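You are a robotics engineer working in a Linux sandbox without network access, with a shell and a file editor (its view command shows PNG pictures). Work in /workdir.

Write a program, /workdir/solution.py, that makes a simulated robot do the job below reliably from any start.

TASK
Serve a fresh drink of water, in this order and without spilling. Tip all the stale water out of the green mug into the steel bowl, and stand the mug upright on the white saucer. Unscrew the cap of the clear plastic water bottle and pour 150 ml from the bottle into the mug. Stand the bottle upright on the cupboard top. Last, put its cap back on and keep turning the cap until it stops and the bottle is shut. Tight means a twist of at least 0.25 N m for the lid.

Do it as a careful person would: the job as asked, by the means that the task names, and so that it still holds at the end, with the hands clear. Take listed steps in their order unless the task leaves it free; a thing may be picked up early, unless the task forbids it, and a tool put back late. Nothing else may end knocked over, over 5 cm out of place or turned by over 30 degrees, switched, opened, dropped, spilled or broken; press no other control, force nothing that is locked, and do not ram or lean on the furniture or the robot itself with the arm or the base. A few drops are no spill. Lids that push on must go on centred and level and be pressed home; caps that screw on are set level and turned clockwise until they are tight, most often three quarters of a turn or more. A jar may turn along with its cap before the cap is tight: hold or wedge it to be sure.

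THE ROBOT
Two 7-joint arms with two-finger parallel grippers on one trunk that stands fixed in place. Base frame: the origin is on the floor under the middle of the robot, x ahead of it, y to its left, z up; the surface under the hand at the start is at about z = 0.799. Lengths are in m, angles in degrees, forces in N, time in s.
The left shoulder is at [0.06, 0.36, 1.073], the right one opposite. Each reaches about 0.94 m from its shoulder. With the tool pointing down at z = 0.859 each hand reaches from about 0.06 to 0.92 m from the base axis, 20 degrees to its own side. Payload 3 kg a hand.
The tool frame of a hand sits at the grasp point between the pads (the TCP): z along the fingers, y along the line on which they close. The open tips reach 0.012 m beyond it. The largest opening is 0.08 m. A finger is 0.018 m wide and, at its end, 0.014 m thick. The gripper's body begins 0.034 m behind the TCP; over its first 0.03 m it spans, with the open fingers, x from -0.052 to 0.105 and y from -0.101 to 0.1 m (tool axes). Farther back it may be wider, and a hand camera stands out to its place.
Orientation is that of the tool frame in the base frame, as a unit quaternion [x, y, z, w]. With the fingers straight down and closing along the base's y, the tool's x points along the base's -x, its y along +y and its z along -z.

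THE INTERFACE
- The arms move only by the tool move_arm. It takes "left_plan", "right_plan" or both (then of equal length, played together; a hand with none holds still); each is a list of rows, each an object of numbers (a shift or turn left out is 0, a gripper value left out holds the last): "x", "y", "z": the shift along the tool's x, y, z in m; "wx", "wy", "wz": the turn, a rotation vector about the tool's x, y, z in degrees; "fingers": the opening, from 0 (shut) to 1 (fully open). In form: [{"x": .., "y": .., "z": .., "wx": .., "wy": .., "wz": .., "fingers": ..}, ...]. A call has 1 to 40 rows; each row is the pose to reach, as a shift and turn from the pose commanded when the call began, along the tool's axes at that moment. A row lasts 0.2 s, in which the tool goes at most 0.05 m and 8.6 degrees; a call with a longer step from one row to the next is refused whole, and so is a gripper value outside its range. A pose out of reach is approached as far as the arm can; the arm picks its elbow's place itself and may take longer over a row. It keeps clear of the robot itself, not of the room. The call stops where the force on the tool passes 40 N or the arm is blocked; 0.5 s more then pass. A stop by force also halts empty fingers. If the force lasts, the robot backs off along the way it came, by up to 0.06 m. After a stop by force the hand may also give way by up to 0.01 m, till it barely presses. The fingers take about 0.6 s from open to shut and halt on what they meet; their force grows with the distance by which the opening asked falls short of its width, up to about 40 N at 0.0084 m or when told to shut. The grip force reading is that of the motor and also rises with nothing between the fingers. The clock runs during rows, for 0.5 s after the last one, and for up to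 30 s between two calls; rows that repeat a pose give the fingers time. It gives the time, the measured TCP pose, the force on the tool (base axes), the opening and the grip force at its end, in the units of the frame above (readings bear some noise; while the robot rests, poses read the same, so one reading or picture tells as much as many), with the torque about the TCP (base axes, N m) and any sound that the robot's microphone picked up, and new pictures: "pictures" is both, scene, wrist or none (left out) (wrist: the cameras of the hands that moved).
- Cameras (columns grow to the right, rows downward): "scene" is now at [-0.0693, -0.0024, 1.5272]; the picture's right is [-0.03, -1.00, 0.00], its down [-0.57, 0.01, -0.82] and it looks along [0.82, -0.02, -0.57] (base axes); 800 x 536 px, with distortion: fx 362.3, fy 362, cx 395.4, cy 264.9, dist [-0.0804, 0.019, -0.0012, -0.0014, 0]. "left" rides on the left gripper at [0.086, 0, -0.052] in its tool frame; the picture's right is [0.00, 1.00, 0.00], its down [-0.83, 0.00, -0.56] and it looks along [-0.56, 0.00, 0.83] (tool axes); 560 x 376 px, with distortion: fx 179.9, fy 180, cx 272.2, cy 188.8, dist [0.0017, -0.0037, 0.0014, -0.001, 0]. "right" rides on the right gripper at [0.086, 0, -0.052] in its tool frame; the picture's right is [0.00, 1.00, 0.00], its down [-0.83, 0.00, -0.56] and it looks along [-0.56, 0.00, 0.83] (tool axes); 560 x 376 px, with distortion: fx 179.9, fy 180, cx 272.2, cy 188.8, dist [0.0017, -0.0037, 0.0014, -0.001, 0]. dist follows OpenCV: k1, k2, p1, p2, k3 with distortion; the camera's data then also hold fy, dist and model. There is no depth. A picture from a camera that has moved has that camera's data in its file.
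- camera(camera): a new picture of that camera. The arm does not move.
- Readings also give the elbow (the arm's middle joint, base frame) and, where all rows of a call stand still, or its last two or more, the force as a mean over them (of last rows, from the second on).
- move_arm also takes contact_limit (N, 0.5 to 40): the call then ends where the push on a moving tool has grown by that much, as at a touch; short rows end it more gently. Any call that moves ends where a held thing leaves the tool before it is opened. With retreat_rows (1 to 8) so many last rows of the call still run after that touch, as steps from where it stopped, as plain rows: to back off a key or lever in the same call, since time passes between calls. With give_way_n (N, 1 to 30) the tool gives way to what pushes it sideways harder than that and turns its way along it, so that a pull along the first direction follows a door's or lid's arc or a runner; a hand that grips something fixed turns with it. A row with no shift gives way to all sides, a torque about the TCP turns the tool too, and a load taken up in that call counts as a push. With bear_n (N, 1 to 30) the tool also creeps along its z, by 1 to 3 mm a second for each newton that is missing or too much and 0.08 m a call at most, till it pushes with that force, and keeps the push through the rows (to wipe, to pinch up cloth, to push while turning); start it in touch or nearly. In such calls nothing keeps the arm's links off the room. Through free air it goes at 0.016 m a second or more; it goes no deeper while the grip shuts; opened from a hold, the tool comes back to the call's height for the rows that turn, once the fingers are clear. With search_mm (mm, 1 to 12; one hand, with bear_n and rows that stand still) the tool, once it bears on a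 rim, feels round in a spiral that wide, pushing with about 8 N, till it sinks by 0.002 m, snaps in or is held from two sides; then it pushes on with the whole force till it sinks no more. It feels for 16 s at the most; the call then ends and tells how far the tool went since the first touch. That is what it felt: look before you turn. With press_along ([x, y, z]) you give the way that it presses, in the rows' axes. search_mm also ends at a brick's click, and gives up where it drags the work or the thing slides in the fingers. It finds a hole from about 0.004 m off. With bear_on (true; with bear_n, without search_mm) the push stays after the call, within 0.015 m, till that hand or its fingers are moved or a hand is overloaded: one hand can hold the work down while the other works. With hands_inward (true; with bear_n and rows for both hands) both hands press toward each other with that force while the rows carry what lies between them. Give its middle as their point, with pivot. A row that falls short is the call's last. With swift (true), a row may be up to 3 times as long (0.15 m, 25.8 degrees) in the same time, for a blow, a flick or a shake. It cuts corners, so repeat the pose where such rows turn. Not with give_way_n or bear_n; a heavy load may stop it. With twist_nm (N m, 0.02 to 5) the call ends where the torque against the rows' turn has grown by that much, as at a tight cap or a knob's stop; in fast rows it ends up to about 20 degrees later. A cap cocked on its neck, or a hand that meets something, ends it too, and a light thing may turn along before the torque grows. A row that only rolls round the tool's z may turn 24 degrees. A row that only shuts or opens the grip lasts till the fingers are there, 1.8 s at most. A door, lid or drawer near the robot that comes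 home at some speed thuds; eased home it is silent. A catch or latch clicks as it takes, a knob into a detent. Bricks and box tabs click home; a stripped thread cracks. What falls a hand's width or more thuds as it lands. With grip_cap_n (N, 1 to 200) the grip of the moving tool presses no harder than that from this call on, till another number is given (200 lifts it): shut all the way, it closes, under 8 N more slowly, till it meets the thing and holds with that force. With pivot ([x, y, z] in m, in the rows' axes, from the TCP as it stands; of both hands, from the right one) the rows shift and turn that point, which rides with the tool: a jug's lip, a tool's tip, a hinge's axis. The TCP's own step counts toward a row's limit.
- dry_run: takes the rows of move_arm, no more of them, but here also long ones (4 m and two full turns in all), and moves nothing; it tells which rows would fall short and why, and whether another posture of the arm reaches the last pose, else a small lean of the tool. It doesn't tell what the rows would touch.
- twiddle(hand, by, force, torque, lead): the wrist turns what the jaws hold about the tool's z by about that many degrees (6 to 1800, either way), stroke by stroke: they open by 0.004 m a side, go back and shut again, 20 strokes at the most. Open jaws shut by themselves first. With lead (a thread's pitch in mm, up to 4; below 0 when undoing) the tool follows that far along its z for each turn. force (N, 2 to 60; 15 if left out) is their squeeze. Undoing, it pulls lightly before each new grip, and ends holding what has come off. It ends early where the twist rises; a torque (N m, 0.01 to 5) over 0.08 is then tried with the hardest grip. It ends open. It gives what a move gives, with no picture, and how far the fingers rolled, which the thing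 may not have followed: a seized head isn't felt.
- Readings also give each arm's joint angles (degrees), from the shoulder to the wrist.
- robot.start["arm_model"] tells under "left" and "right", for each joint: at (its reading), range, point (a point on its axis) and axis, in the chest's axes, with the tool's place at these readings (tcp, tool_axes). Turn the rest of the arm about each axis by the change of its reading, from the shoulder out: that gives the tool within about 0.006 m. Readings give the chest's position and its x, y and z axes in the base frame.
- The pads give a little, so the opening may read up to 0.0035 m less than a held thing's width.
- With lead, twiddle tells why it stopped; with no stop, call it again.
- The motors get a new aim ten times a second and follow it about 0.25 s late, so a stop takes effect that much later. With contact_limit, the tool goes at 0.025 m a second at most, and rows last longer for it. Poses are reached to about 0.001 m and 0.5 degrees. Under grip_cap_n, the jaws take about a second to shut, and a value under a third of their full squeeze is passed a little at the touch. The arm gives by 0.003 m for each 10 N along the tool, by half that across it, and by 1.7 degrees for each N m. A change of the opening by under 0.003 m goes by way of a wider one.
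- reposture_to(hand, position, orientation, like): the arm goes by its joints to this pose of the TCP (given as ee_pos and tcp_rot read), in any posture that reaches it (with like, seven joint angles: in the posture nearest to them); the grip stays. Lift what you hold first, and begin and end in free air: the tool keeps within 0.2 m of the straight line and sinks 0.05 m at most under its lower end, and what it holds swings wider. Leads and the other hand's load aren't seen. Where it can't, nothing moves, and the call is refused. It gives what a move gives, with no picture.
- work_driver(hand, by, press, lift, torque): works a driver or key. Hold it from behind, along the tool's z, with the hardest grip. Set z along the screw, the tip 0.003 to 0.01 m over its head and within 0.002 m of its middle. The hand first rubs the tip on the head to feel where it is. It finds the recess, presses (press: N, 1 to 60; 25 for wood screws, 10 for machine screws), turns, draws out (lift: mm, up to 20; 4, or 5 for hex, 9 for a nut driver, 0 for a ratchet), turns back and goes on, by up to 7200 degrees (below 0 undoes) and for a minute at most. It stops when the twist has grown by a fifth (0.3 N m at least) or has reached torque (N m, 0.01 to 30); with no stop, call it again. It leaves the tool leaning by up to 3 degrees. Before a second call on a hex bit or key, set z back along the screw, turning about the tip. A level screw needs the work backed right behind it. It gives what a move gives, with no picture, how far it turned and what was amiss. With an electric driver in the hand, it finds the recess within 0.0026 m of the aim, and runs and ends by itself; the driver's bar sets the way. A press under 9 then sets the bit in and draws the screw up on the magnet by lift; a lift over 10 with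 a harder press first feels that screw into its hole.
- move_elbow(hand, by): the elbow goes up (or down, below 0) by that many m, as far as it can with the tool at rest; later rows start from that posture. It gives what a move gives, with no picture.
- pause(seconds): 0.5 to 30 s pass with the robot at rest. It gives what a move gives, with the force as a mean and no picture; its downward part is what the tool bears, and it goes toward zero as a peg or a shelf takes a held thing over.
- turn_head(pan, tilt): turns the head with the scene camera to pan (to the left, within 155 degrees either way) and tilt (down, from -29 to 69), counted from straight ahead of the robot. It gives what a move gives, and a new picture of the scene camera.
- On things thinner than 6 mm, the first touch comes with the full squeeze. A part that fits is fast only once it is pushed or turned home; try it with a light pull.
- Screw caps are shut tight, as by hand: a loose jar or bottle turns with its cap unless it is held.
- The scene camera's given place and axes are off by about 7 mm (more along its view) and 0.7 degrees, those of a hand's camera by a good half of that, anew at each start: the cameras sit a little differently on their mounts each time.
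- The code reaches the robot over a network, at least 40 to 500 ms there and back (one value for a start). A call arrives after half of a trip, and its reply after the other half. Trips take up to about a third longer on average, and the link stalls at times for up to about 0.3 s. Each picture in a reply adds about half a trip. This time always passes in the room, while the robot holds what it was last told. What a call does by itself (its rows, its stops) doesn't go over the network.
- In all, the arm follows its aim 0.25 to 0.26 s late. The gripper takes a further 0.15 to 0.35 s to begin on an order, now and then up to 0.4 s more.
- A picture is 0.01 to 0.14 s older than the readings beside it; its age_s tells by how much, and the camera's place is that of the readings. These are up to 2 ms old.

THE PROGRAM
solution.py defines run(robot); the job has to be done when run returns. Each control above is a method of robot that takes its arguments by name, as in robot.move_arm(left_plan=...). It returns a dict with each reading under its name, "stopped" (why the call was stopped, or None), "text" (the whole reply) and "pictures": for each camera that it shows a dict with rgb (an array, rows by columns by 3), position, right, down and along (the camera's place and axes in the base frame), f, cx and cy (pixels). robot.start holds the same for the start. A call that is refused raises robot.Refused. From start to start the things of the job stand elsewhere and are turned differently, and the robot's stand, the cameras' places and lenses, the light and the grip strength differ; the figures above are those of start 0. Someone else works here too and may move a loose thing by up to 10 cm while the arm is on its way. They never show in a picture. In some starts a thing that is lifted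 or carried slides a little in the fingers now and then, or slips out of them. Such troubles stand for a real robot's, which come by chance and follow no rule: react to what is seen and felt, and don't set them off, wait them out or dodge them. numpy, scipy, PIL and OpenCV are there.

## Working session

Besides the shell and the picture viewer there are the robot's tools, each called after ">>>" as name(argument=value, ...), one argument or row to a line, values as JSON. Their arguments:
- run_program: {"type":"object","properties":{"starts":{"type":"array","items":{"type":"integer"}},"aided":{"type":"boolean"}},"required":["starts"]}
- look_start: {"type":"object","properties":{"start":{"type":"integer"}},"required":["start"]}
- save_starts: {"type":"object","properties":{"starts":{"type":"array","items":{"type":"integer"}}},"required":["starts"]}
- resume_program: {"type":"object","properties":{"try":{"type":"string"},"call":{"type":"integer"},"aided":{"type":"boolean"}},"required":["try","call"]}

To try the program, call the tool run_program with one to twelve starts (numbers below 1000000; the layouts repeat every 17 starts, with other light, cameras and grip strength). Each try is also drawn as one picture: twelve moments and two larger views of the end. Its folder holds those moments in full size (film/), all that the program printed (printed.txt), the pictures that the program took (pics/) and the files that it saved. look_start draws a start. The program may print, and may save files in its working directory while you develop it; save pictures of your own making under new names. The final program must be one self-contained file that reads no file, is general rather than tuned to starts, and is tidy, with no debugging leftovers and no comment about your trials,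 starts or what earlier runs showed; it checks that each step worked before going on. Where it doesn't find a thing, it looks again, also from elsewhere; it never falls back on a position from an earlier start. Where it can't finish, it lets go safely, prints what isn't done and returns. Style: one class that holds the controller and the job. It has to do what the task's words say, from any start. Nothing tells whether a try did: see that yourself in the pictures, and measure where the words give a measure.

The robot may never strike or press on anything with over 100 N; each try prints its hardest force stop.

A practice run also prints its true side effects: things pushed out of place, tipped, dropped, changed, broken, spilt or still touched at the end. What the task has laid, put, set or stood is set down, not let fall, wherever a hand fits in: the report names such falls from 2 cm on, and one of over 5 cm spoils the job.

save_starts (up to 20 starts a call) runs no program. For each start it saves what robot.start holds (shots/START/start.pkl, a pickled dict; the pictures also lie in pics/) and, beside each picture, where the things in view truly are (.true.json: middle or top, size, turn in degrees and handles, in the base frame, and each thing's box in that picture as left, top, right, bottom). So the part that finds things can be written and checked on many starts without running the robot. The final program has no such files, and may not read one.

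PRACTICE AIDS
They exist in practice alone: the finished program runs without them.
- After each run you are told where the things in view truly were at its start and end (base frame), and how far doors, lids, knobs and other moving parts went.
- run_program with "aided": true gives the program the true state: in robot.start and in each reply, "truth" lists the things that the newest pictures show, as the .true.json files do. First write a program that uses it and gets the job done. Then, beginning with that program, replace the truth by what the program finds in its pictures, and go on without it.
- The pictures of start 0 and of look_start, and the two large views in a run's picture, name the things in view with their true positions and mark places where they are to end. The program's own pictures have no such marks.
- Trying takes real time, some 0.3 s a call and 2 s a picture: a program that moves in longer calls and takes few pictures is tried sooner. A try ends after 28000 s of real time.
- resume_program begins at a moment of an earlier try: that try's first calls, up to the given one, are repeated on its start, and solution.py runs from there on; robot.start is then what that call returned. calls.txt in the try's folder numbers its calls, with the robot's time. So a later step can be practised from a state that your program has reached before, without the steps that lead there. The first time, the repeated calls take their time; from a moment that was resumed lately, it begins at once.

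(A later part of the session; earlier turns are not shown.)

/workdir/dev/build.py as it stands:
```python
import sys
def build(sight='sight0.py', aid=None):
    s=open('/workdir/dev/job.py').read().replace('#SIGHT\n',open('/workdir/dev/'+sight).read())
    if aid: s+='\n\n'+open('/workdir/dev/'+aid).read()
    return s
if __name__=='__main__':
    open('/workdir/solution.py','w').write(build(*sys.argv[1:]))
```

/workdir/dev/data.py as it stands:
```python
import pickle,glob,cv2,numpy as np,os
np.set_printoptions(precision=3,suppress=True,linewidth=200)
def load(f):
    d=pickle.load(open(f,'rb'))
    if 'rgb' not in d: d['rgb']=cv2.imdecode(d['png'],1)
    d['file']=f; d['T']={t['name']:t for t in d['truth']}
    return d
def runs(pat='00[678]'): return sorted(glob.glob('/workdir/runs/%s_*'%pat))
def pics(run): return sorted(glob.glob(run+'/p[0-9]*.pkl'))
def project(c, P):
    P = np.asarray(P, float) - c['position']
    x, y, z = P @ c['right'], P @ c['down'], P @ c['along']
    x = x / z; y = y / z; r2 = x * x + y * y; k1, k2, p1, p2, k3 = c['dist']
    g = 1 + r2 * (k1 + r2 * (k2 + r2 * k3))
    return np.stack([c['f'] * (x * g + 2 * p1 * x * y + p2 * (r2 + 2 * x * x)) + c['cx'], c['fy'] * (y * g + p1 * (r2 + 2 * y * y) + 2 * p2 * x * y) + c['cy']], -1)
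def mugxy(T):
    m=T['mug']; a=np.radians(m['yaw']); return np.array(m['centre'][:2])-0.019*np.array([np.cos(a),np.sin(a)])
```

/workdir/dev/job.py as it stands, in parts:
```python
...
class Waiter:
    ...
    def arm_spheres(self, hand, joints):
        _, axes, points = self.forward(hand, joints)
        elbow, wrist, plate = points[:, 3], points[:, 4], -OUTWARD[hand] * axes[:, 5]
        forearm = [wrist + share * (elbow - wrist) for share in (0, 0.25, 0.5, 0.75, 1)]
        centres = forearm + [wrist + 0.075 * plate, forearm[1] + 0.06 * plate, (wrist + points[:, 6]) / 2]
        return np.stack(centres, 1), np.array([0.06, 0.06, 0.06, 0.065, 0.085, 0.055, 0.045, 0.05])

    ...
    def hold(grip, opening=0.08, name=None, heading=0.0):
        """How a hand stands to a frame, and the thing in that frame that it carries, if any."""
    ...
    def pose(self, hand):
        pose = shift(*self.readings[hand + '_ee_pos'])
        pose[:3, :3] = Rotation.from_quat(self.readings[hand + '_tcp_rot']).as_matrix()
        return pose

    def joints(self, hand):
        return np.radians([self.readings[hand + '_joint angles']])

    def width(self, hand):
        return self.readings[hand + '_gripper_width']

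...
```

View /workdir/dev/v/a.png

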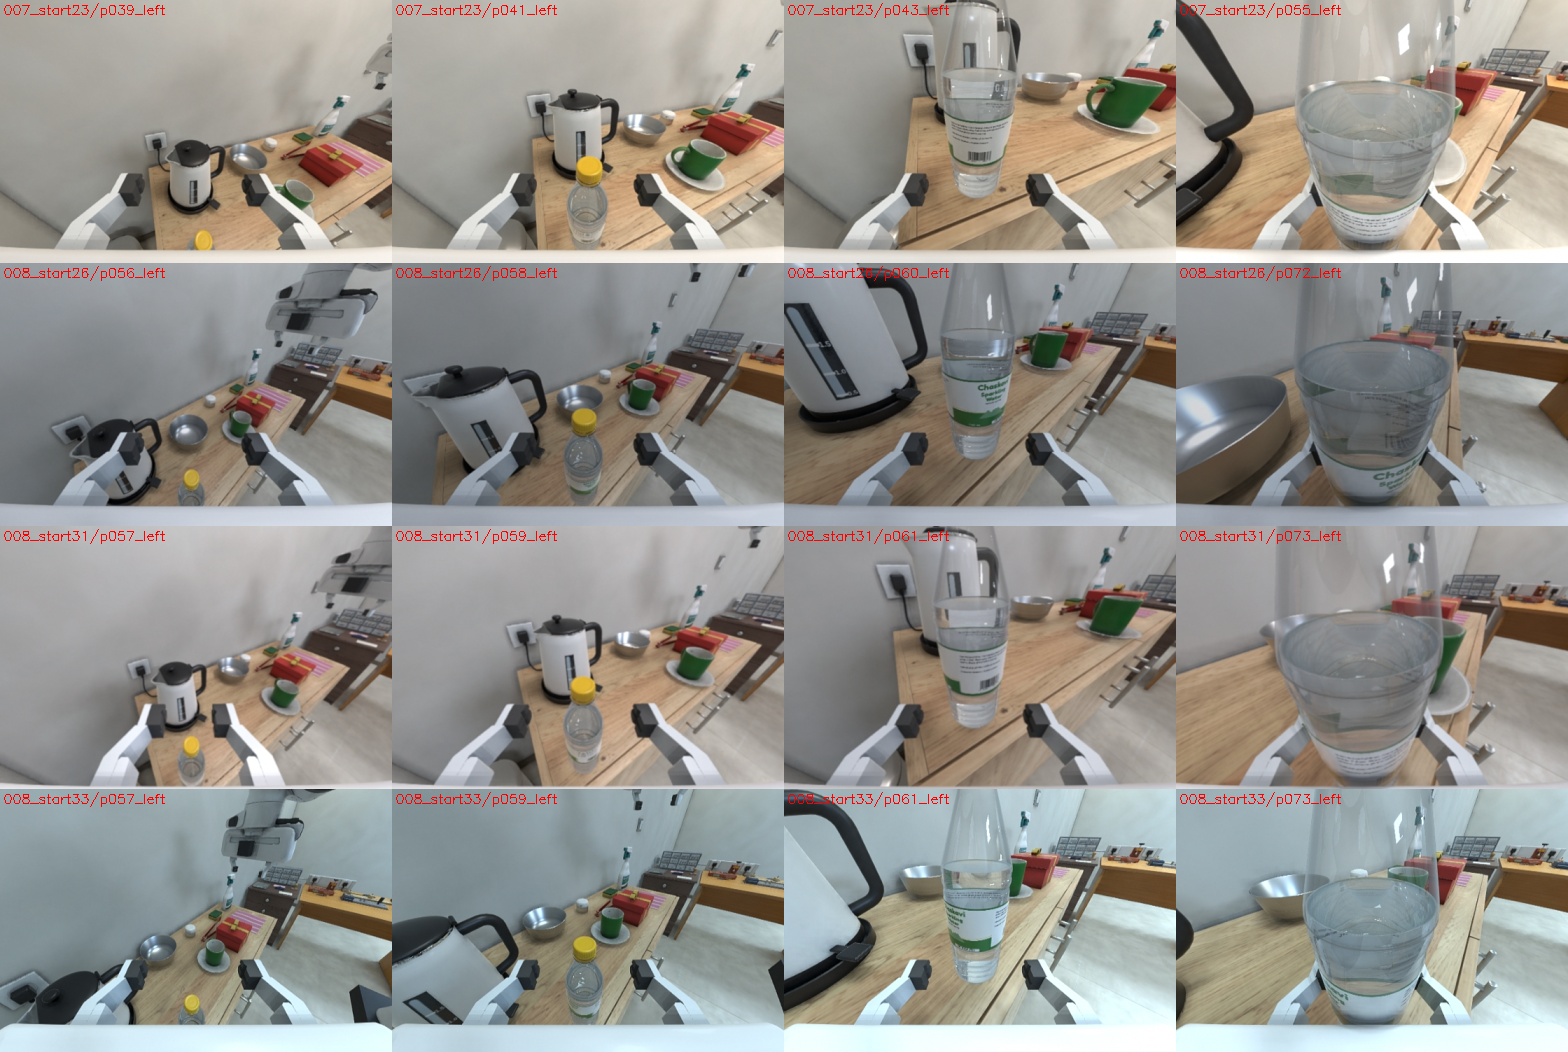

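View /workdir/dev/v/b.png

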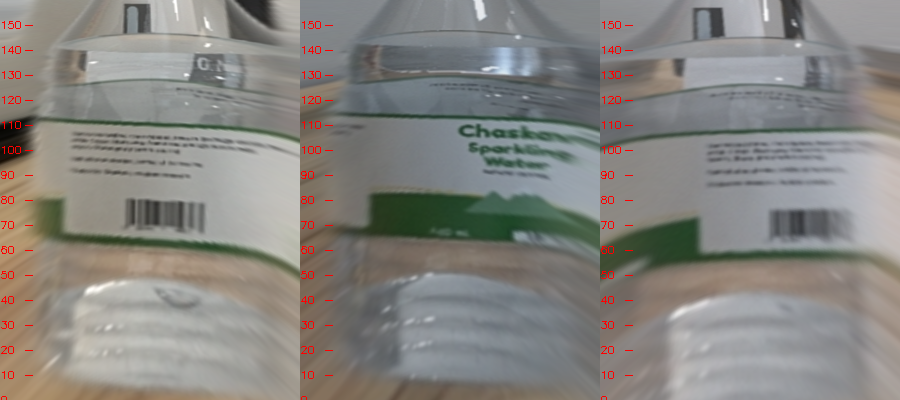

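```bash
cd /workdir/dev; cat > pad.py <<'EOF'
from data import *
S=[]
for r in runs():
    st=pickle.load(open(r+'/start.pkl','rb'))
    for f in pics(r)[:2]:
        d=load(f); g=np.maximum(d['rgb'].mean(2),st['pictures'][d['cam']]['rgb'].mean(2)).astype('f'); cs=[]
        for c0 in (125,310):
            w=g[225:315,c0:c0+110]; th=(np.percentile(w,7)+np.percentile(w,45))/2
            m=cv2.morphologyEx((w<th).astype('u1'),cv2.MORPH_OPEN,np.ones((5,5))); n,lab,stt,cen=cv2.connectedComponentsWithStats(m); k=1+stt[1:,4].argmax()
            cs.append((*(cen[k]+(c0,225)),stt[k,4]))
        cs=np.array(cs); S.append((g,cs,d))
C=np.array([s[1] for s in S]); sep=C[:,1,0]-C[:,0,0]
print(C.mean(0),C.std(0),'area/sep2',(C[:,:,2]/sep[:,None]**2).mean(0),(C[:,:,2]/sep[:,None]**2).std(0),'roll',(C[:,1,1]-C[:,0,1]).std())
d=S[0][2]; print(d['f'],d['fy'],d['cx'],d['cy'],d['dist'], {(s[2]['f'],s[2]['cx']) for s in S})
M=C.mean(0); acc=0
for g,cs,d in S:
    for side in (0,1):
        k=(cs[1,0]-cs[0,0])/(M[1,0]-M[0,0]); X,Y=np.meshgrid(np.arange(-30,30,.1),np.arange(-30,30,.1))
        im=cv2.remap(g,(cs[side,0]+k*X*(1 if side else -1)).astype('f'),(cs[side,1]+k*Y).astype('f'),cv2.INTER_CUBIC); acc=acc+im/np.median(im)
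acc=acc/acc.max()*255; im=cv2.cvtColor(acc.astype('u1'),cv2.COLOR_GRAY2BGR)
m=(acc<(acc.min()+np.percentile(acc,70))/2+4).astype('u1'); c=max(cv2.findContours(m,cv2.RETR_EXTERNAL,cv2.CHAIN_APPROX_NONE)[0],key=len); P=cv2.approxPolyDP(c,9,True)
cv2.polylines(im,[P],True,(0,0,255)); cv2.imwrite('v/a.png',im)
P=P[:,0]/10-30+((M[1,0]-M[0,0])/2,M[:,1].mean()-d['cy']); print('mid col',M[:,0].mean())
dist=0.086*0.56+0.052*0.83; print(dist,(P/180*dist).round(4).tolist())
EOF
python3 pad.py
```

```text
[[ 184.28   268.342 1314.868]
 [ 358.169  268.159 1293.079]] [[  6.907   5.197 149.605]
 [  5.64    5.085 139.536]] area/sep2 [0.043 0.043] [0.001 0.001] roll 0.9350399183413
179.9 180.0 272.2 188.8 [ 0.002 -0.004  0.001 -0.001  0.   ] {(179.9, 272.2)}
mid col 271.2244417211533
0.09132 [[0.047, 0.0289], [0.0376, 0.029], [0.0367, 0.0305], [0.037, 0.0322], [0.0354, 0.0341], [0.0355, 0.0397], [0.0363, 0.042], [0.0382, 0.044], [0.0377, 0.0462], [0.0401, 0.0522], [0.0482, 0.0523], [0.0545, 0.0423], [0.0482, 0.0301]]
```

View /workdir/dev/v/a.png

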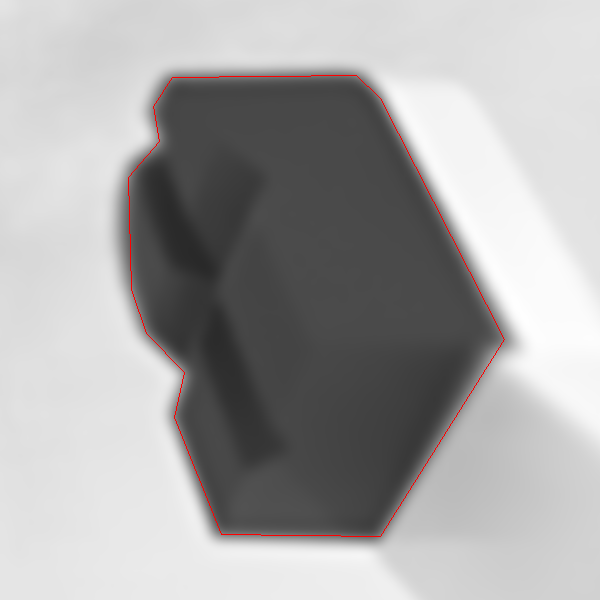

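```bash
cd /workdir/dev; cat > see.py <<'EOF'
# prototype of the perception, as free functions
from data import *
import math
from types import SimpleNamespace
TABLE=0.8
PAD = np.array([(0.0391, 0.0302), (0.0494, 0.0302), (0.0567, 0.044), (0.0501, 0.0544), (0.0417, 0.0544), (0.0367, 0.040)])
PAD_DEPTH=0.095
def ramp(values, low, high): return np.clip((values - low) / (high - low), 0, 1)
def toward(degrees): return np.stack([np.cos(np.radians(degrees)), np.sin(np.radians(degrees))], -1)
def sample(view, image, points):
    x, y, z = np.moveaxis(((points - view.position) @ view.axes.T).astype(np.float32), -1, 0)
    z = np.maximum(z, 1e-3); x, y = x / z, y / z
    lens = view.lens; k1, k2, p1, p2, _ = map(float,lens['dist']); r2 = np.minimum(x * x + y * y, 4)
    radial = 1 + r2 * (k1 + r2 * k2)
    columns = lens['cx'] + lens['f'] * (x * radial + 2 * p1 * x * y + p2 * (r2 + 2 * x * x))
    rows = lens['cy'] + lens['fy'] * (y * radial + 2 * p2 * x * y + p1 * (r2 + 2 * y * y))
    values = cv2.remap(image, columns, rows, cv2.INTER_LINEAR)
    values[cv2.remap(view.clear, columns / 4, rows / 4, cv2.INTER_NEAREST) < z] = np.nan
    return values
def robot_depth(view, spheres):
    lens = view.lens; h, w = lens['rgb'].shape[:2]
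    columns, rows = np.meshgrid(np.arange(0, w, 4), np.arange(0, h, 4))
    rays = np.stack([(columns - lens['cx']) / lens['f'], (rows - lens['cy']) / lens['fy'], np.ones(rows.shape)], -1)
    rays /= np.linalg.norm(rays, axis=-1, keepdims=True)
    centres = (spheres[:, :3] - view.position) @ view.axes.T
    tangents = (centres ** 2).sum(1) - spheres[:, 3] ** 2
    along = rays @ centres.T
    hit = (along > 0) & (along ** 2 > tangents) & (tangents > 0)
    return (np.where(hit, along, 9).min(-1) * rays[..., 2]).astype(np.float32)
def make(picture, spheres, mount, wood):
    axes = np.array([picture['right'], picture['down'], picture['along']])
    view = SimpleNamespace(lens=picture, axes=axes, position=picture['position'] + mount @ axes)
    view.clear = robot_depth(view, spheres)
    rgb = picture['rgb'].astype(np.float32) + 2
    if wood is None:
        top = np.stack(np.broadcast_arrays(*np.mgrid[0.65:0.95:0.01, -0.25:0.3:0.01], TABLE), -1)
        wood = np.nanmedian(sample(view, rgb, top), (0, 1))
    view.wood = wood
    red, light, blue = np.moveaxis(rgb / wood * np.float32([1.17, 1, 0.8]), -1, 0)
    red, blue = np.log(red / light), np.log(blue / light)
    green = ramp(-np.maximum(red, blue), 0.1, 0.4)
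    plain = ramp(red - blue, 0.3, 0.1) * (1 - green)
    view.maps = dict(mug=green - plain, green=green, plain=plain, dark=ramp(light, 0.65, 0.35) * (1-green),
                     yellow=ramp(-blue - 1.5 * np.abs(red - 0.2), 0.45, 0.85), red=ramp(red + blue, 0.5, 0.8),
                     wood=ramp(np.hypot(red - 0.16, blue + 0.24), 0.2, 0.1))
    return view
def grid(reach, step):
    return np.stack(np.meshgrid(*[np.arange(-r, r + 1e-6, step) if r else [0.] for r in reach], indexing='ij'), -1).reshape(-1, 3)
def climb(rate, centre, reach, step, finest):
    reach = np.array(reach)
    while True:
        points = centre + grid(reach, step)
        scores = rate(points, step)
        centre = points[scores.argmax()]
        if step <= finest: return centre, scores.max()
        reach, step = step * 1.5 * (reach > 0), step / 2
def calibrate(view):
    edges = np.roll(PAD, -1, 0) - PAD
    points = np.vstack([PAD + share * edges for share in np.linspace(0.15, 0.85, 6)])
    inward = np.tile(edges[:, ::-1] * (-1, 1) / np.linalg.norm(edges, axis=1)[:, None], (6, 1))
    shade = -np.log(view.lens['rgb'].mean(2, dtype=np.float32) + 10)
    open_view = SimpleNamespace(**{**vars(view), 'clear': view.clear + 9})
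    def rate(offsets, step):
        total = 0
        for side in (-1, 1):
            inside, outside = (sample(open_view, shade, view.position + (np.c_[(points + way * max(step, 0.0007) * inward) * (side, 1), np.full(len(points), PAD_DEPTH)] - offsets[:, None]) @ view.axes) for way in (1, -1))
            total = total + np.sqrt(np.maximum(inside - outside, 0)).mean(1) / 2
        return total
    return climb(rate, np.zeros(3), (0.012,) * 3, 0.0015, 0.0002)
G=dict(mr=0.0375,mh=0.095,ms=0.039,sr=0.075,sh=0.02,br=0.081,bh=0.071,cr=0.016,ct=0.216,cb=0.203,l1=0.108,l0=0.060,lr=0.0315,kr=0.06,kh=0.22)
def outline(name, gap):
    """rows: angle, share of the visible half arc, radius & height where the material is, radius & height where not"""
    g=SimpleNamespace(**G); ring = np.arange(0, 360, 10); arc=np.linspace(-0.8, 0.8, 13)
    if name == 'mug':
        return 'mug', [(a, 0, g.mr + gap, g.mh, g.mr - gap, g.mh) for a in ring] + [(0, k, g.ms - gap, h, g.ms + gap, h) for k in (-1, 1) for h in np.linspace(0.015, 0.085, 9)]
    if name == 'saucer': return 'plain', [(a, 0, g.sr - gap, g.sh, g.sr + gap, g.sh) for a in ring]
    if name == 'bowl': return 'plain', [(a, 0, g.br - gap, g.bh, g.br + gap, g.bh) for a in ring]
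    if name == 'kettle': return 'dark', [(a, 0, g.kr - gap, g.kh, g.kr + gap, g.kh) for a in ring]
    if name == 'bottle':
        return 'yellow', [(180, k, g.cr - gap, g.ct-gap/2, g.cr + gap, g.ct + gap / 2) for k in np.linspace(-0.9, 0.9, 9)] + [(0, k, g.cr - gap, h, g.cr + gap, h) for k in (-1, 1) for h in (0.204, 0.208, 0.212)] + [(0, k, g.cr - gap, 0.205, g.cr + gap, 0.194-gap) for k in (-0.6,-0.3,0,0.3,0.6)]
    if name == 'label':
        return 'green', [(0, k, g.lr, h, g.lr, h + way * (gap + 0.002)) for k in arc for h, way in ((g.l1, 1), (g.l1, -1), (g.l0, -1))]
def match(view, name, feet, step):
    rays = view.position - feet
    gap = max(step, 0.9 * np.linalg.norm(rays.mean(0) - (0, 0, 0.1)) / view.lens['f'])
    material, rows = outline(name, gap); rows = np.array(rows)
    arc = np.degrees(np.arccos(np.minimum(rows[:, 2::2].mean(1) / np.hypot(rays[:, :1], rays[:, 1:2]), 1)))
    ways = toward(np.degrees(np.arctan2(rays[:, 1:2], rays[:, :1])) + rows[:, 0] + rows[:, 1] * arc)
    inside, outside = (sample(view, view.maps[material], feet[:, None] + np.dstack([ways * radius[:, None], np.broadcast_to(height, arc.shape)])) for radius, height in (rows[:, 2:4].T, rows[:, 4:].T))
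    contrast = inside - outside
    return np.nansum(contrast, 1) / len(rows), np.isfinite(contrast).mean(1)
EOF
cat > ev.py <<'EOF'
import see,sys,time,os
from see import *
from build import build
J={}; exec(compile(build('sight0.py'),'job','exec'),J)
def dataset(pat='00[678]'):
    out=[]
    for r in runs(pat):
        st=pickle.load(open(r+'/start.pkl','rb')); W=J['Waiter'](SimpleNamespace(start=st)); mounts={}; woods={}
        for f in pics(r):
            d=load(f); W.readings.update(d['read']); sp=[]
            for h in ('left','right'):
                s=W.hold(np.eye(4),W.width(h)).spheres; c,rad=W.arm_spheres(h,W.joints(h))
                sp+= [np.c_[W.centres(W.pose(h),s),s[:,3]],np.c_[c[0],rad]]
            cam=d['cam']; sp=np.vstack(sp)
            if cam not in mounts:
                v=make(d,sp,np.zeros(3),None); woods[cam]=v.wood; mounts[cam]=np.zeros(3)
                if cam!='scene': mounts[cam],sc=calibrate(v); d['calscore']=sc
            d['mount']=mounts[cam]; d['sp']=sp; d['wood']=woods[cam]; d['tool']={h:W.pose(h) for h in ('left','right')}; del d['png']; out.append(d)
    return out
def view(d): return make(d,d['sp'],d['mount'],d['wood'])
def true(d,n):
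    T=d['T']
    k={'mug':'mug','saucer':'saucer','bowl':'steel bowl','bottle':'water bottle','label':'water bottle','kettle':'kettle base'}[n]
    if k not in T: return None
    t=T[k]
    if t.get('tilt',0)>2: return None
    if n=='mug': return np.r_[mugxy(T),t['centre'][2]-0.0475]
    if n in('bottle','label'): return np.r_[t['centre'][:2],t['centre'][2]-0.1063]
    return np.r_[t['centre'][:2],0.8]
if __name__=='__main__':
    D=dataset(); pickle.dump(D,open('/tmp/D.pkl','wb'))
    M=np.array([np.r_[d['mount']*1000,d['calscore']] for d in D if 'calscore' in d]); print(len(D),M.mean(0),M.std(0),M.min(0),M.max(0))
EOF
export OMP_NUM_THREADS=1; time python3 ev.py; cat > ev2.py <<'EOF'
from ev import *
D=pickle.load(open('/tmp/D.pkl','rb')); R=[]
for i,d in enumerate(D):
    v=view(d)
    for n in ('mug','saucer','bowl','bottle','label','kettle'):
        t=true(d,n)
        if t is None: continue
        if match(v,n,t[None],0.002)[1][0]<0.3: continue
        rch=0.03 if d['cam']=='scene' else 0.012
        p,s=climb(lambda f,st:match(v,n,f,st)[0],t+(0.0007,0.0011,0),(rch,rch,0),0.004,0.0003)
        sc,vis=match(v,n,p[None],0.002); ray=t-v.position; u=ray[:2]/np.linalg.norm(ray[:2]); e=(p-t)[:2]*1000
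        R.append(dict(i=i,n=n,cam=d['cam'],dist=np.linalg.norm(ray+(0,0,0.2 if n=='bottle' else 0.07)),along=e@u,side=u[0]*e[1]-u[1]*e[0],score=sc[0]/max(vis[0],.01),vis=vis[0],where=d['where']))
pickle.dump(R,open('/tmp/R.pkl','wb'))
for n in ('mug','saucer','bowl','bottle','label','kettle'):
    for lo,hi in ((0,.11),(.11,.2),(.2,.35),(.35,.55),(.55,.85),(.85,2)):
        r=[x for x in R if x['n']==n and lo<x['dist']<=hi and (x['cam']=='scene')==(lo>.8)]
        if len(r)<3: continue
        f=lambda k:np.array([x[k] for x in r]); mad=lambda a:1.48*np.median(np.abs(a-np.median(a)))
        print('%-7s %.2f n%3d along %5.1f ±%4.1f side %5.1f ±%4.1f  p95 %4.1f score'%(n,hi,len(r),np.median(f('along')),mad(f('along')),np.median(f('side')),mad(f('side')),np.percentile(np.hypot(f('along'),f('side')),95)),np.percentile(f('score'),[2,10,50,90]).round(2))
EOF
time python3 ev2.py
```

```text
531 [ 0.385  0.118 -0.444  0.907] [2.643 2.155 4.565 0.031] [ -6.     -6.75  -10.875   0.857] [6.937 4.125 6.187 0.972]
mug     0.11 n 54 along  -0.1 ± 0.6 side   0.7 ± 0.7  p95  5.4 score [0.22 0.27 0.41 0.64]
mug     0.20 n 97 along   0.3 ± 1.3 side   0.2 ± 1.1  p95  3.5 score [0.36 0.43 0.59 0.72]
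mug     0.35 n 73 along   0.6 ± 2.0 side   1.1 ± 1.5  p95 10.5 score [0.09 0.15 0.4  0.88]
mug     0.55 n198 along  -1.1 ± 3.3 side   0.4 ± 3.0  p95 14.8 score [0.16 0.24 0.42 0.57]
mug     0.85 n 47 along  -0.5 ± 4.0 side   2.3 ± 3.6  p95 20.5 score [0.32 0.39 0.57 0.77]
mug     2.00 n 52 along   1.7 ±13.5 side   5.8 ±11.0  p95 26.1 score [0.44 0.48 0.59 0.8 ]
saucer  0.11 n  4 along  -0.7 ± 0.8 side  -0.3 ± 0.2  p95  1.3 score [0.91 0.92 0.96 1.  ]
saucer  0.20 n 44 along  -0.1 ± 0.9 side  -0.0 ± 0.6  p95  2.4 score [0.52 0.57 0.84 1.  ]
saucer  0.35 n119 along  -0.0 ± 1.5 side   0.1 ± 1.2  p95  6.1 score [0.08 0.27 0.72 0.97]
saucer  0.55 n197 along  -1.0 ± 2.5 side  -0.5 ± 2.1  p95  6.4 score [0.23 0.43 0.64 0.87]
saucer  0.85 n 50 along  -0.3 ± 4.5 side   0.3 ± 2.2  p95  9.0 score [0.4  0.45 0.6  0.68]
saucer  2.00 n 39 along  -1.6 ± 9.5 side   5.2 ±14.4  p95 25.2 score [0.52 0.58 0.66 0.82]
bowl    0.20 n  6 along   3.0 ± 4.9 side   0.2 ±11.9  p95 17.2 score [0.08 0.09 0.15 0.2 ]
bowl    0.35 n 92 along  -2.9 ± 2.7 side   0.2 ± 1.5  p95 13.4 score [0.   0.09 0.24 0.6 ]
bowl    0.55 n260 along  -2.9 ± 3.2 side   0.0 ± 2.0  p95 13.7 score [0.01 0.09 0.44 0.59]
bowl    0.85 n 86 along  -2.7 ± 3.8 side   0.2 ± 2.4  p95  8.1 score [0.09 0.31 0.44 0.59]
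bowl    2.00 n 55 along  -0.3 ±13.5 side   5.2 ±12.5  p95 28.3 score [0.18 0.25 0.32 0.42]
bottle  0.20 n 38 along  -0.8 ± 1.3 side  -0.0 ± 0.9  p95  3.8 score [0.11 0.77 0.87 0.97]
bottle  0.35 n113 along  -0.5 ± 2.2 side   0.1 ± 1.3  p95  4.9 score [0.42 0.54 0.79 0.95]
bottle  0.55 n 43 along  -2.5 ± 4.0 side   0.8 ± 1.5  p95 11.7 score [0.43 0.58 0.74 0.97]
bottle  0.85 n 24 along -13.1 ± 5.9 side  -1.1 ± 3.1  p95 21.5 score [0.36 0.38 0.54 0.69]
bottle  2.00 n 55 along   2.4 ±21.4 side   2.7 ± 8.9  p95 31.0 score [0.46 0.51 0.67 0.8 ]
label   0.11 n 34 along  -0.3 ± 2.3 side  -0.2 ± 5.4  p95 16.3 score [0.   0.   0.02 0.08]
label   0.20 n 35 along   4.6 ± 1.7 side  -0.2 ± 0.8  p95  8.8 score [0.08 0.18 0.33 0.63]
label   0.35 n 81 along   3.2 ±13.9 side   0.6 ± 1.9  p95 31.6 score [0.   0.   0.02 0.53]
label   0.55 n127 along   6.0 ±20.5 side  -0.6 ±15.0  p95 31.6 score [0.   0.   0.   0.06]
label   0.85 n 41 along   9.1 ± 4.9 side   1.4 ± 4.2  p95 21.0 score [0.01 0.02 0.05 0.15]
label   2.00 n 54 along  -6.4 ±21.6 side   4.6 ±10.9  p95 32.6 score [0.01 0.03 0.08 0.14]
kettle  0.35 n 17 along  11.9 ± 9.2 side  -3.0 ± 8.3  p95 31.6 score [0.   0.   0.05 0.26]
kettle  0.55 n151 along  -5.6 ± 5.0 side   0.8 ± 4.0  p95 23.4 score [0.06 0.11 0.33 0.78]
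kettle  0.85 n 50 along -10.4 ± 6.2 side  -0.7 ± 3.3  p95 22.2 score [0.14 0.16 0.4  0.51]
kettle  2.00 n 40 along  -8.4 ±23.4 side   0.2 ± 9.0  p95 39.3 score [0.29 0.32 0.44 0.49]
real	0m18.831s
user	0m10.364s
sys	0m8.503s

real	0m35.722s
user	0m34.210s
sys	0m1.500s
```

```bash
cd /workdir/dev; export OMP_NUM_THREADS=1; sed -i 's/gap = max(step, 0.9 \* /gap = max(step, 1.5 * /' see.py; cat > geo.py <<'EOF'
from ev import *
D=pickle.load(open('/tmp/D.pkl','rb')); R=pickle.load(open('/tmp/R.pkl','rb'))
def tune(n,maxd,keys,minscore=0.25,N=40):
    r=[x for x in R if x['n']==n and x['dist']<maxd and x['score']>minscore]; r=r[::max(1,len(r)//N)]; V=[(view(D[x['i']]),true(D[x['i']],n)) for x in r]
    def ev():
        S=[];E=[]
        for v,t in V:
            p,s=climb(lambda f,st:match(v,n,f,st)[0],t,(0.006,0.006,0),0.002,0.0003); u=(t-v.position)[:2]; S.append(s); E.append((p-t)[:2]@u/np.linalg.norm(u)*1000)
        return np.mean(S),np.median(E),np.median(np.abs(E-np.median(E)))*1.48
    for k,vals in keys:
        best=None;o=[]
        for x in vals:
            G[k]=x; e=ev(); o.append('%.4f: %.3f %.1f±%.1f'%(x,*e))
            if best is None or e[0]>best[0]: best=(e[0],x)
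        if k in('mr','ms','sr','br','cr','kr','l0','cb'): G[k]=best[1]
        else: G[k]=vals[len(vals)//2]
        print(n,k,len(V),' | '.join(o))
tune('mug',.2,[('mr',[.036,.0365,.037,.0375,.038]),('ms',[.038,.0385,.039,.0395,.04]),('mh',[.094,.095,.096])])
tune('saucer',.4,[('sr',[.073,.074,.075,.076]),('sh',[.018,.02,.022])])
tune('bowl',.5,[('br',[.079,.080,.081,.082]),('bh',[.067,.069,.071])])
tune('bottle',.3,[('cr',[.015,.0155,.016,.0165]),('ct',[.214,.215,.216])])
tune('label',.2,[('l1',[.108,.110,.112]),('l0',[.060,.062,.063,.064,.066]),('l1',[.109,.110,.111,.112,.113])],0.1)
tune('kettle',.6,[('kr',[.056,.058,.06,.062,.064]),('kh',[.21,.215,.22])])
EOF
time python3 geo.py
```

```text
mug mr 50 0.0360: 0.385 -1.4±1.1 | 0.0365: 0.409 -1.0±1.0 | 0.0370: 0.443 -0.4±1.0 | 0.0375: 0.496 0.0±1.0 | 0.0380: 0.572 0.6±1.0
mug ms 50 0.0380: 0.563 0.5±1.1 | 0.0385: 0.583 0.4±1.1 | 0.0390: 0.572 0.6±1.0 | 0.0395: 0.544 0.6±1.0 | 0.0400: 0.519 0.6±1.0
mug mh 50 0.0940: 0.526 1.0±1.4 | 0.0950: 0.583 0.4±1.1 | 0.0960: 0.645 0.2±0.9
saucer sr 46 0.0730: 0.409 -1.1±2.4 | 0.0740: 0.475 -0.5±1.9 | 0.0750: 0.527 0.5±1.9 | 0.0760: 0.532 0.6±2.1
saucer sh 46 0.0180: 0.530 2.4±1.6 | 0.0200: 0.532 0.6±2.1 | 0.0220: 0.482 -2.0±2.2
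bowl br 49 0.0790: 0.433 -5.7±2.4 | 0.0800: 0.443 -4.3±2.6 | 0.0810: 0.444 -3.0±2.7 | 0.0820: 0.435 -2.2±2.3
bowl bh 49 0.0670: 0.441 1.5±2.9 | 0.0690: 0.446 -0.8±1.8 | 0.0710: 0.444 -3.0±2.7
bottle cr 57 0.0150: 0.893 -0.2±1.6 | 0.0155: 0.888 -0.4±1.5 | 0.0160: 0.866 -0.5±1.2 | 0.0165: 0.804 -0.7±1.1
bottle ct 57 0.2140: 0.892 1.1±2.3 | 0.2150: 0.892 0.3±1.9 | 0.2160: 0.893 -0.2±1.6
label l1 35 0.1080: 0.315 4.6±1.7 | 0.1100: 0.348 2.7±1.1 | 0.1120: 0.283 -1.0±1.4
label l0 35 0.0600: 0.348 2.7±1.1 | 0.0620: 0.416 2.0±0.9 | 0.0630: 0.377 1.8±0.8 | 0.0640: 0.321 1.2±1.1 | 0.0660: 0.293 2.1±1.2
label l1 35 0.1090: 0.318 3.1±1.3 | 0.1100: 0.416 2.0±0.9 | 0.1110: 0.344 0.9±0.9 | 0.1120: 0.283 -1.0±1.9 | 0.1130: 0.269 -2.5±1.6
kettle kr 41 0.0560: 0.401 -5.5±3.2 | 0.0580: 0.422 -5.1±2.4 | 0.0600: 0.381 -4.2±2.6 | 0.0620: 0.311 -3.4±3.4 | 0.0640: 0.281 -2.7±4.4
kettle kh 41 0.2100: 0.419 2.6±3.7 | 0.2150: 0.463 -2.5±2.7 | 0.2200: 0.422 -5.1±2.4
real	0m23.195s
user	0m18.739s
sys	0m4.407s
```

```bash
cd /workdir/dev; export OMP_NUM_THREADS=1; python3 - <<'EOF'
s=open('ev.py').read()
s=s.replace("t['centre'][2]-0.0475]","t['centre'][2]-0.047]").replace("t['centre'][2]-0.1063]","t['centre'][2]-0.106]")
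open('ev.py','w').write(s)
s=open('geo.py').read(); s=s[:s.index("tune('mug'")]+"""
G.update(mr=.038,ms=.0385,l0=.0625,kr=.058,kh=.214,sr=.0755,bh=.0685,cr=.0155,ct=.2155,l1=.111)
tune('mug',.2,[('mr',[.038,.0385,.039,.0395]),('mh',[.094,.095,.096]),('ms',[.038,.0385,.039]),('mh',[.094,.0945,.095,.0955,.096])])
tune('label',.2,[('l0',[.061,.062,.063]),('lr',[.030,.031,.0315,.032,.033])],0.1)
"""; open('geo.py','w').write(s)
EOF
python3 geo.py; python3 - <<'EOF'
from ev import *
D=pickle.load(open('/tmp/D.pkl','rb')); R=pickle.load(open('/tmp/R.pkl','rb'))
r=[x for x in R if x['n']=='mug' and x['dist']<.2 and x['score']>.25][::19][:8]; ims=[]
for x in r:
    d=D[x['i']]; v=view(d); t=true(d,'mug'); X,Y=np.meshgrid(np.arange(-.05,.05,.00025),np.arange(-.05,.05,.00025)); v.clear[:]=9
    im=sample(v,d['rgb'].astype('f'),t+np.dstack([X,Y,0*X+0.095])); im=np.nan_to_num(im).astype('u1')
    for a in range(0,360,15): cv2.circle(im,tuple((200+toward(a)*.039/.00025).round().astype(int).tolist()),1,(255,0,0),-1)
    ims.append(im)
cv2.imwrite('v/a.png',np.vstack([np.hstack(ims[:4]),np.hstack(ims[4:])])[...,::-1])
EOF
```

```text
mug mr 50 0.0380: 0.614 0.3±0.9 | 0.0385: 0.650 1.0±1.0 | 0.0390: 0.626 1.5±1.1 | 0.0395: 0.570 2.0±1.1
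mug mh 50 0.0940: 0.585 1.3±1.3 | 0.0950: 0.650 1.0±1.0 | 0.0960: 0.643 0.5±1.1
mug ms 50 0.0380: 0.628 1.0±1.0 | 0.0385: 0.650 1.0±1.0 | 0.0390: 0.663 1.0±1.0
mug mh 50 0.0940: 0.608 1.3±1.3 | 0.0945: 0.642 1.2±1.1 | 0.0950: 0.663 1.0±1.0 | 0.0955: 0.666 0.7±0.8 | 0.0960: 0.650 0.6±1.2
label l0 35 0.0610: 0.295 0.1±1.2 | 0.0620: 0.328 0.4±1.0 | 0.0630: 0.394 0.2±1.0
label lr 35 0.0300: 0.386 -1.4±1.0 | 0.0310: 0.393 -0.4±0.9 | 0.0315: 0.394 0.2±1.0 | 0.0320: 0.393 0.9±0.8 | 0.0330: 0.380 1.9±0.8
```

View /workdir/dev/v/a.png

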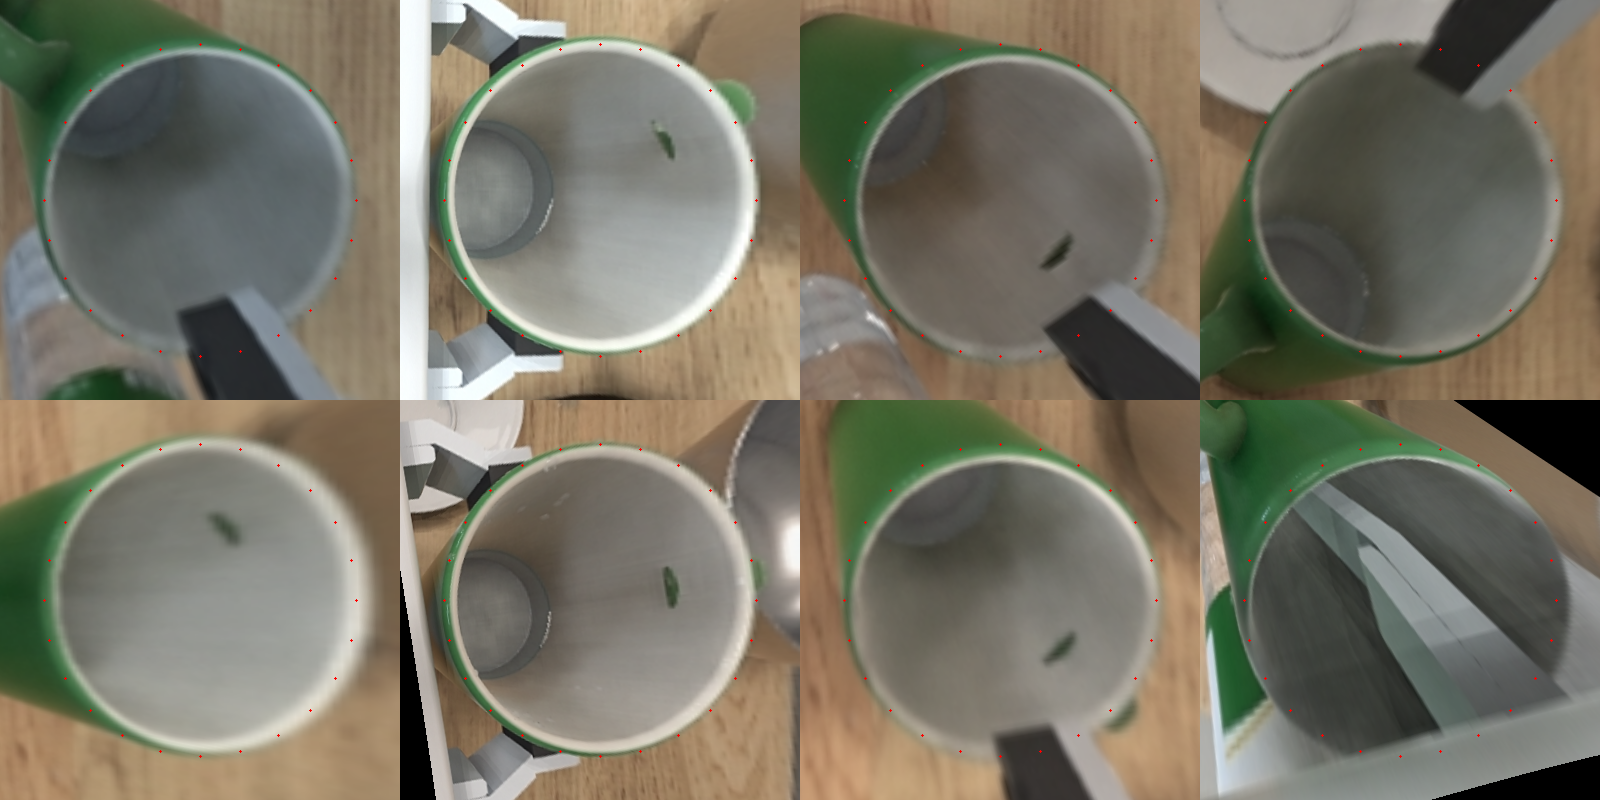

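```bash
cd /workdir/dev; export OMP_NUM_THREADS=1; python3 - <<'EOF'
from ev import *
D=pickle.load(open('/tmp/D.pkl','rb')); R=pickle.load(open('/tmp/R.pkl','rb'))
def plane(d,o,u,ur,vr,mm,tick):
    v=view(d); v.clear[:]=9; X,Z=np.meshgrid(np.arange(*ur,mm),np.arange(vr[1],vr[0],-mm)); im=np.nan_to_num(sample(v,d['rgb'].astype('f'),o+np.dstack([X*u[0],X*u[1],Z]))).astype('u1')
    for a in np.arange(ur[0],ur[1],tick):
        cv2.putText(im,'%d'%round(a*1000),(int((a-ur[0])/mm)-6,10),0,0.3,(255,0,0))
        for b in np.arange(vr[0],vr[1],tick): cv2.circle(im,(round((a-ur[0])/mm),round((vr[1]-b)/mm)),1,(255,0,0),-1); cv2.putText(im,'%d'%round(b*1000),(0,int((vr[1]-b)/mm)+3),0,0.3,(255,0,0))
    return cv2.resize(im,(400,400))
ims=[]; c=[]
for x in R:
    d=D[x['i']]
    if x['n']=='mug' and x['dist']<.3:
        t=true(d,'mug'); u=toward(d['T']['mug']['yaw']); r=d['position']-t; r/=np.linalg.norm(r); c.append((abs(r[0]*u[1]-r[1]*u[0]),x['i']))
for _,i in sorted(c)[-2:]: ims.append(plane(D[i],true(D[i],'mug'),toward(D[i]['T']['mug']['yaw']),(0,.1),(0,.1),.00025,.01))
for d in D:
    if 'start31/p059' in d['file'] or 'start23/p041' in d['file']: ims.append(plane(d,true(d,'kettle'),(0,-1),(-.1,.16),(0,.26),.00065,.02))
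for d in D:
    if 'start17' in d['file'] and d['file'][-14:-10] in('p076','p109','p082','p084'):
        v=view(d); px=project(d,np.array(d['T']['water bottle']['centre'])+((0,0,.09) if '84' not in d['file'] else (0.07,0.05,0.03)))[...].astype(int)
        rgb=d['rgb']/d['wood']*[1.17,1,.8]; y=np.clip(np.log(np.minimum(rgb[...,0],rgb[...,1])/rgb[...,2])/0.6,0,1)
        sl=np.s_[px[1]-40:px[1]+40,px[0]-40:px[0]+40]
        ims.append(cv2.resize(np.vstack([np.hstack([d['rgb'][sl],np.dstack([y[sl]*255]*3)]),np.hstack([np.dstack([v.maps['yellow'][sl]*255]*3),np.dstack([v.maps['dark'][sl]*255]*3)])]).astype('u1'),(400,400),interpolation=cv2.INTER_CUBIC))
cv2.imwrite('v/a.png',np.vstack([np.hstack(ims[:4]),np.hstack(ims[4:])])[...,::-1])
EOF
```

```text
<stdin>:20: RuntimeWarning: divide by zero encountered in divide
<stdin>:20: RuntimeWarning: invalid value encountered in divide
```

View /workdir/dev/v/a.png

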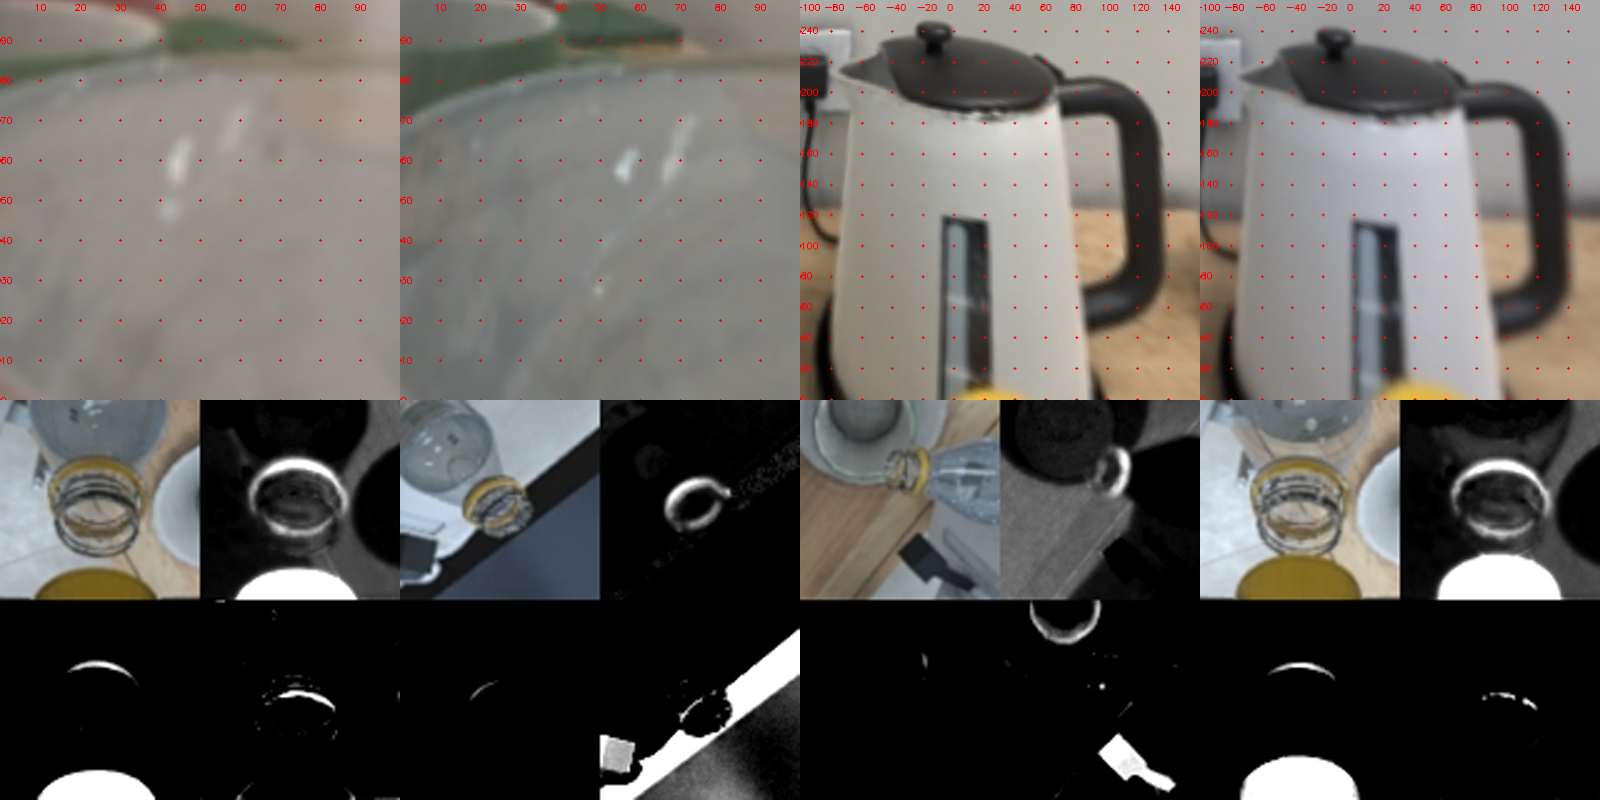

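```bash
cd /workdir/dev; export OMP_NUM_THREADS=1; python3 - <<'EOF'
from ev import *
D=pickle.load(open('/tmp/D.pkl','rb')); R=pickle.load(open('/tmp/R.pkl','rb')); A=[]
X,Z=np.meshgrid(np.arange(.036,.09,.003),np.arange(.096,0,-.006))
for x in R:
    d=D[x['i']]
    if x['n']=='mug' and x['dist']<.5:
        t=true(d,'mug'); u=toward(d['T']['mug']['yaw']); r=d['position']-t-(0,0,.05); r/=np.linalg.norm(r)
        if abs(r[0]*u[1]-r[1]*u[0])>.55: v=view(d); A.append(sample(v,v.maps['green'],t+np.dstack([X*u[0],X*u[1],Z])))
print(len(A)); print('    ',' '.join('%2d'%round(a*1000) for a in X[0]))
for z,row in zip(Z[:,0],np.nanmean(A,0)): print('%3d '%round(z*1000),' '.join('%2d'%(v*10) if v>.25 else ' .' for v in row))
EOF
```

```text
58
     36 39 42 45 48 51 54 57 60 63 66 69 72 75 78 81 84 87
 96   .  .  .  .  .  .  .  .  .  .  .  .  .  .  .  .  .  .
 90   .  .  .  .  .  .  .  .  .  .  .  .  .  .  .  .  .  .
 84   .  2  .  2  2  2  2  2  .  .  .  .  .  .  .  .  .  .
 78   2  2  2  2  3  2  2  2  3  3  2  .  .  .  .  .  .  .
 72   3  2  .  .  .  .  .  .  .  .  2  2  .  .  .  .  .  .
 66   3  2  .  .  .  .  .  .  .  .  .  .  2  .  .  .  .  .
 60   3  .  .  .  .  .  .  .  .  .  .  .  .  .  .  .  .  .
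 54   3  2  .  .  .  .  .  .  .  .  .  .  2  .  .  .  .  .
 48   4  3  2  .  .  .  .  .  .  .  .  2  2  .  .  .  .  .
 42   4  4  2  .  .  .  .  .  .  .  2  2  .  .  .  .  .  .
 36   4  3  2  .  .  .  .  .  .  2  2  .  .  .  .  .  .  .
 30   4  3  3  .  .  .  .  2  2  .  .  .  .  .  .  .  .  .
 24   4  3  2  2  .  2  2  2  .  .  .  .  .  .  .  .  .  .
 18   4  3  3  2  3  2  2  .  .  .  .  .  .  .  .  .  .  .
 12   4  3  2  .  .  .  .  .  .  .  .  .  .  .  .  .  .  .
  6   4  3  .  .  .  .  .  .  .  .  .  .  .  .  .  .  .  .
```

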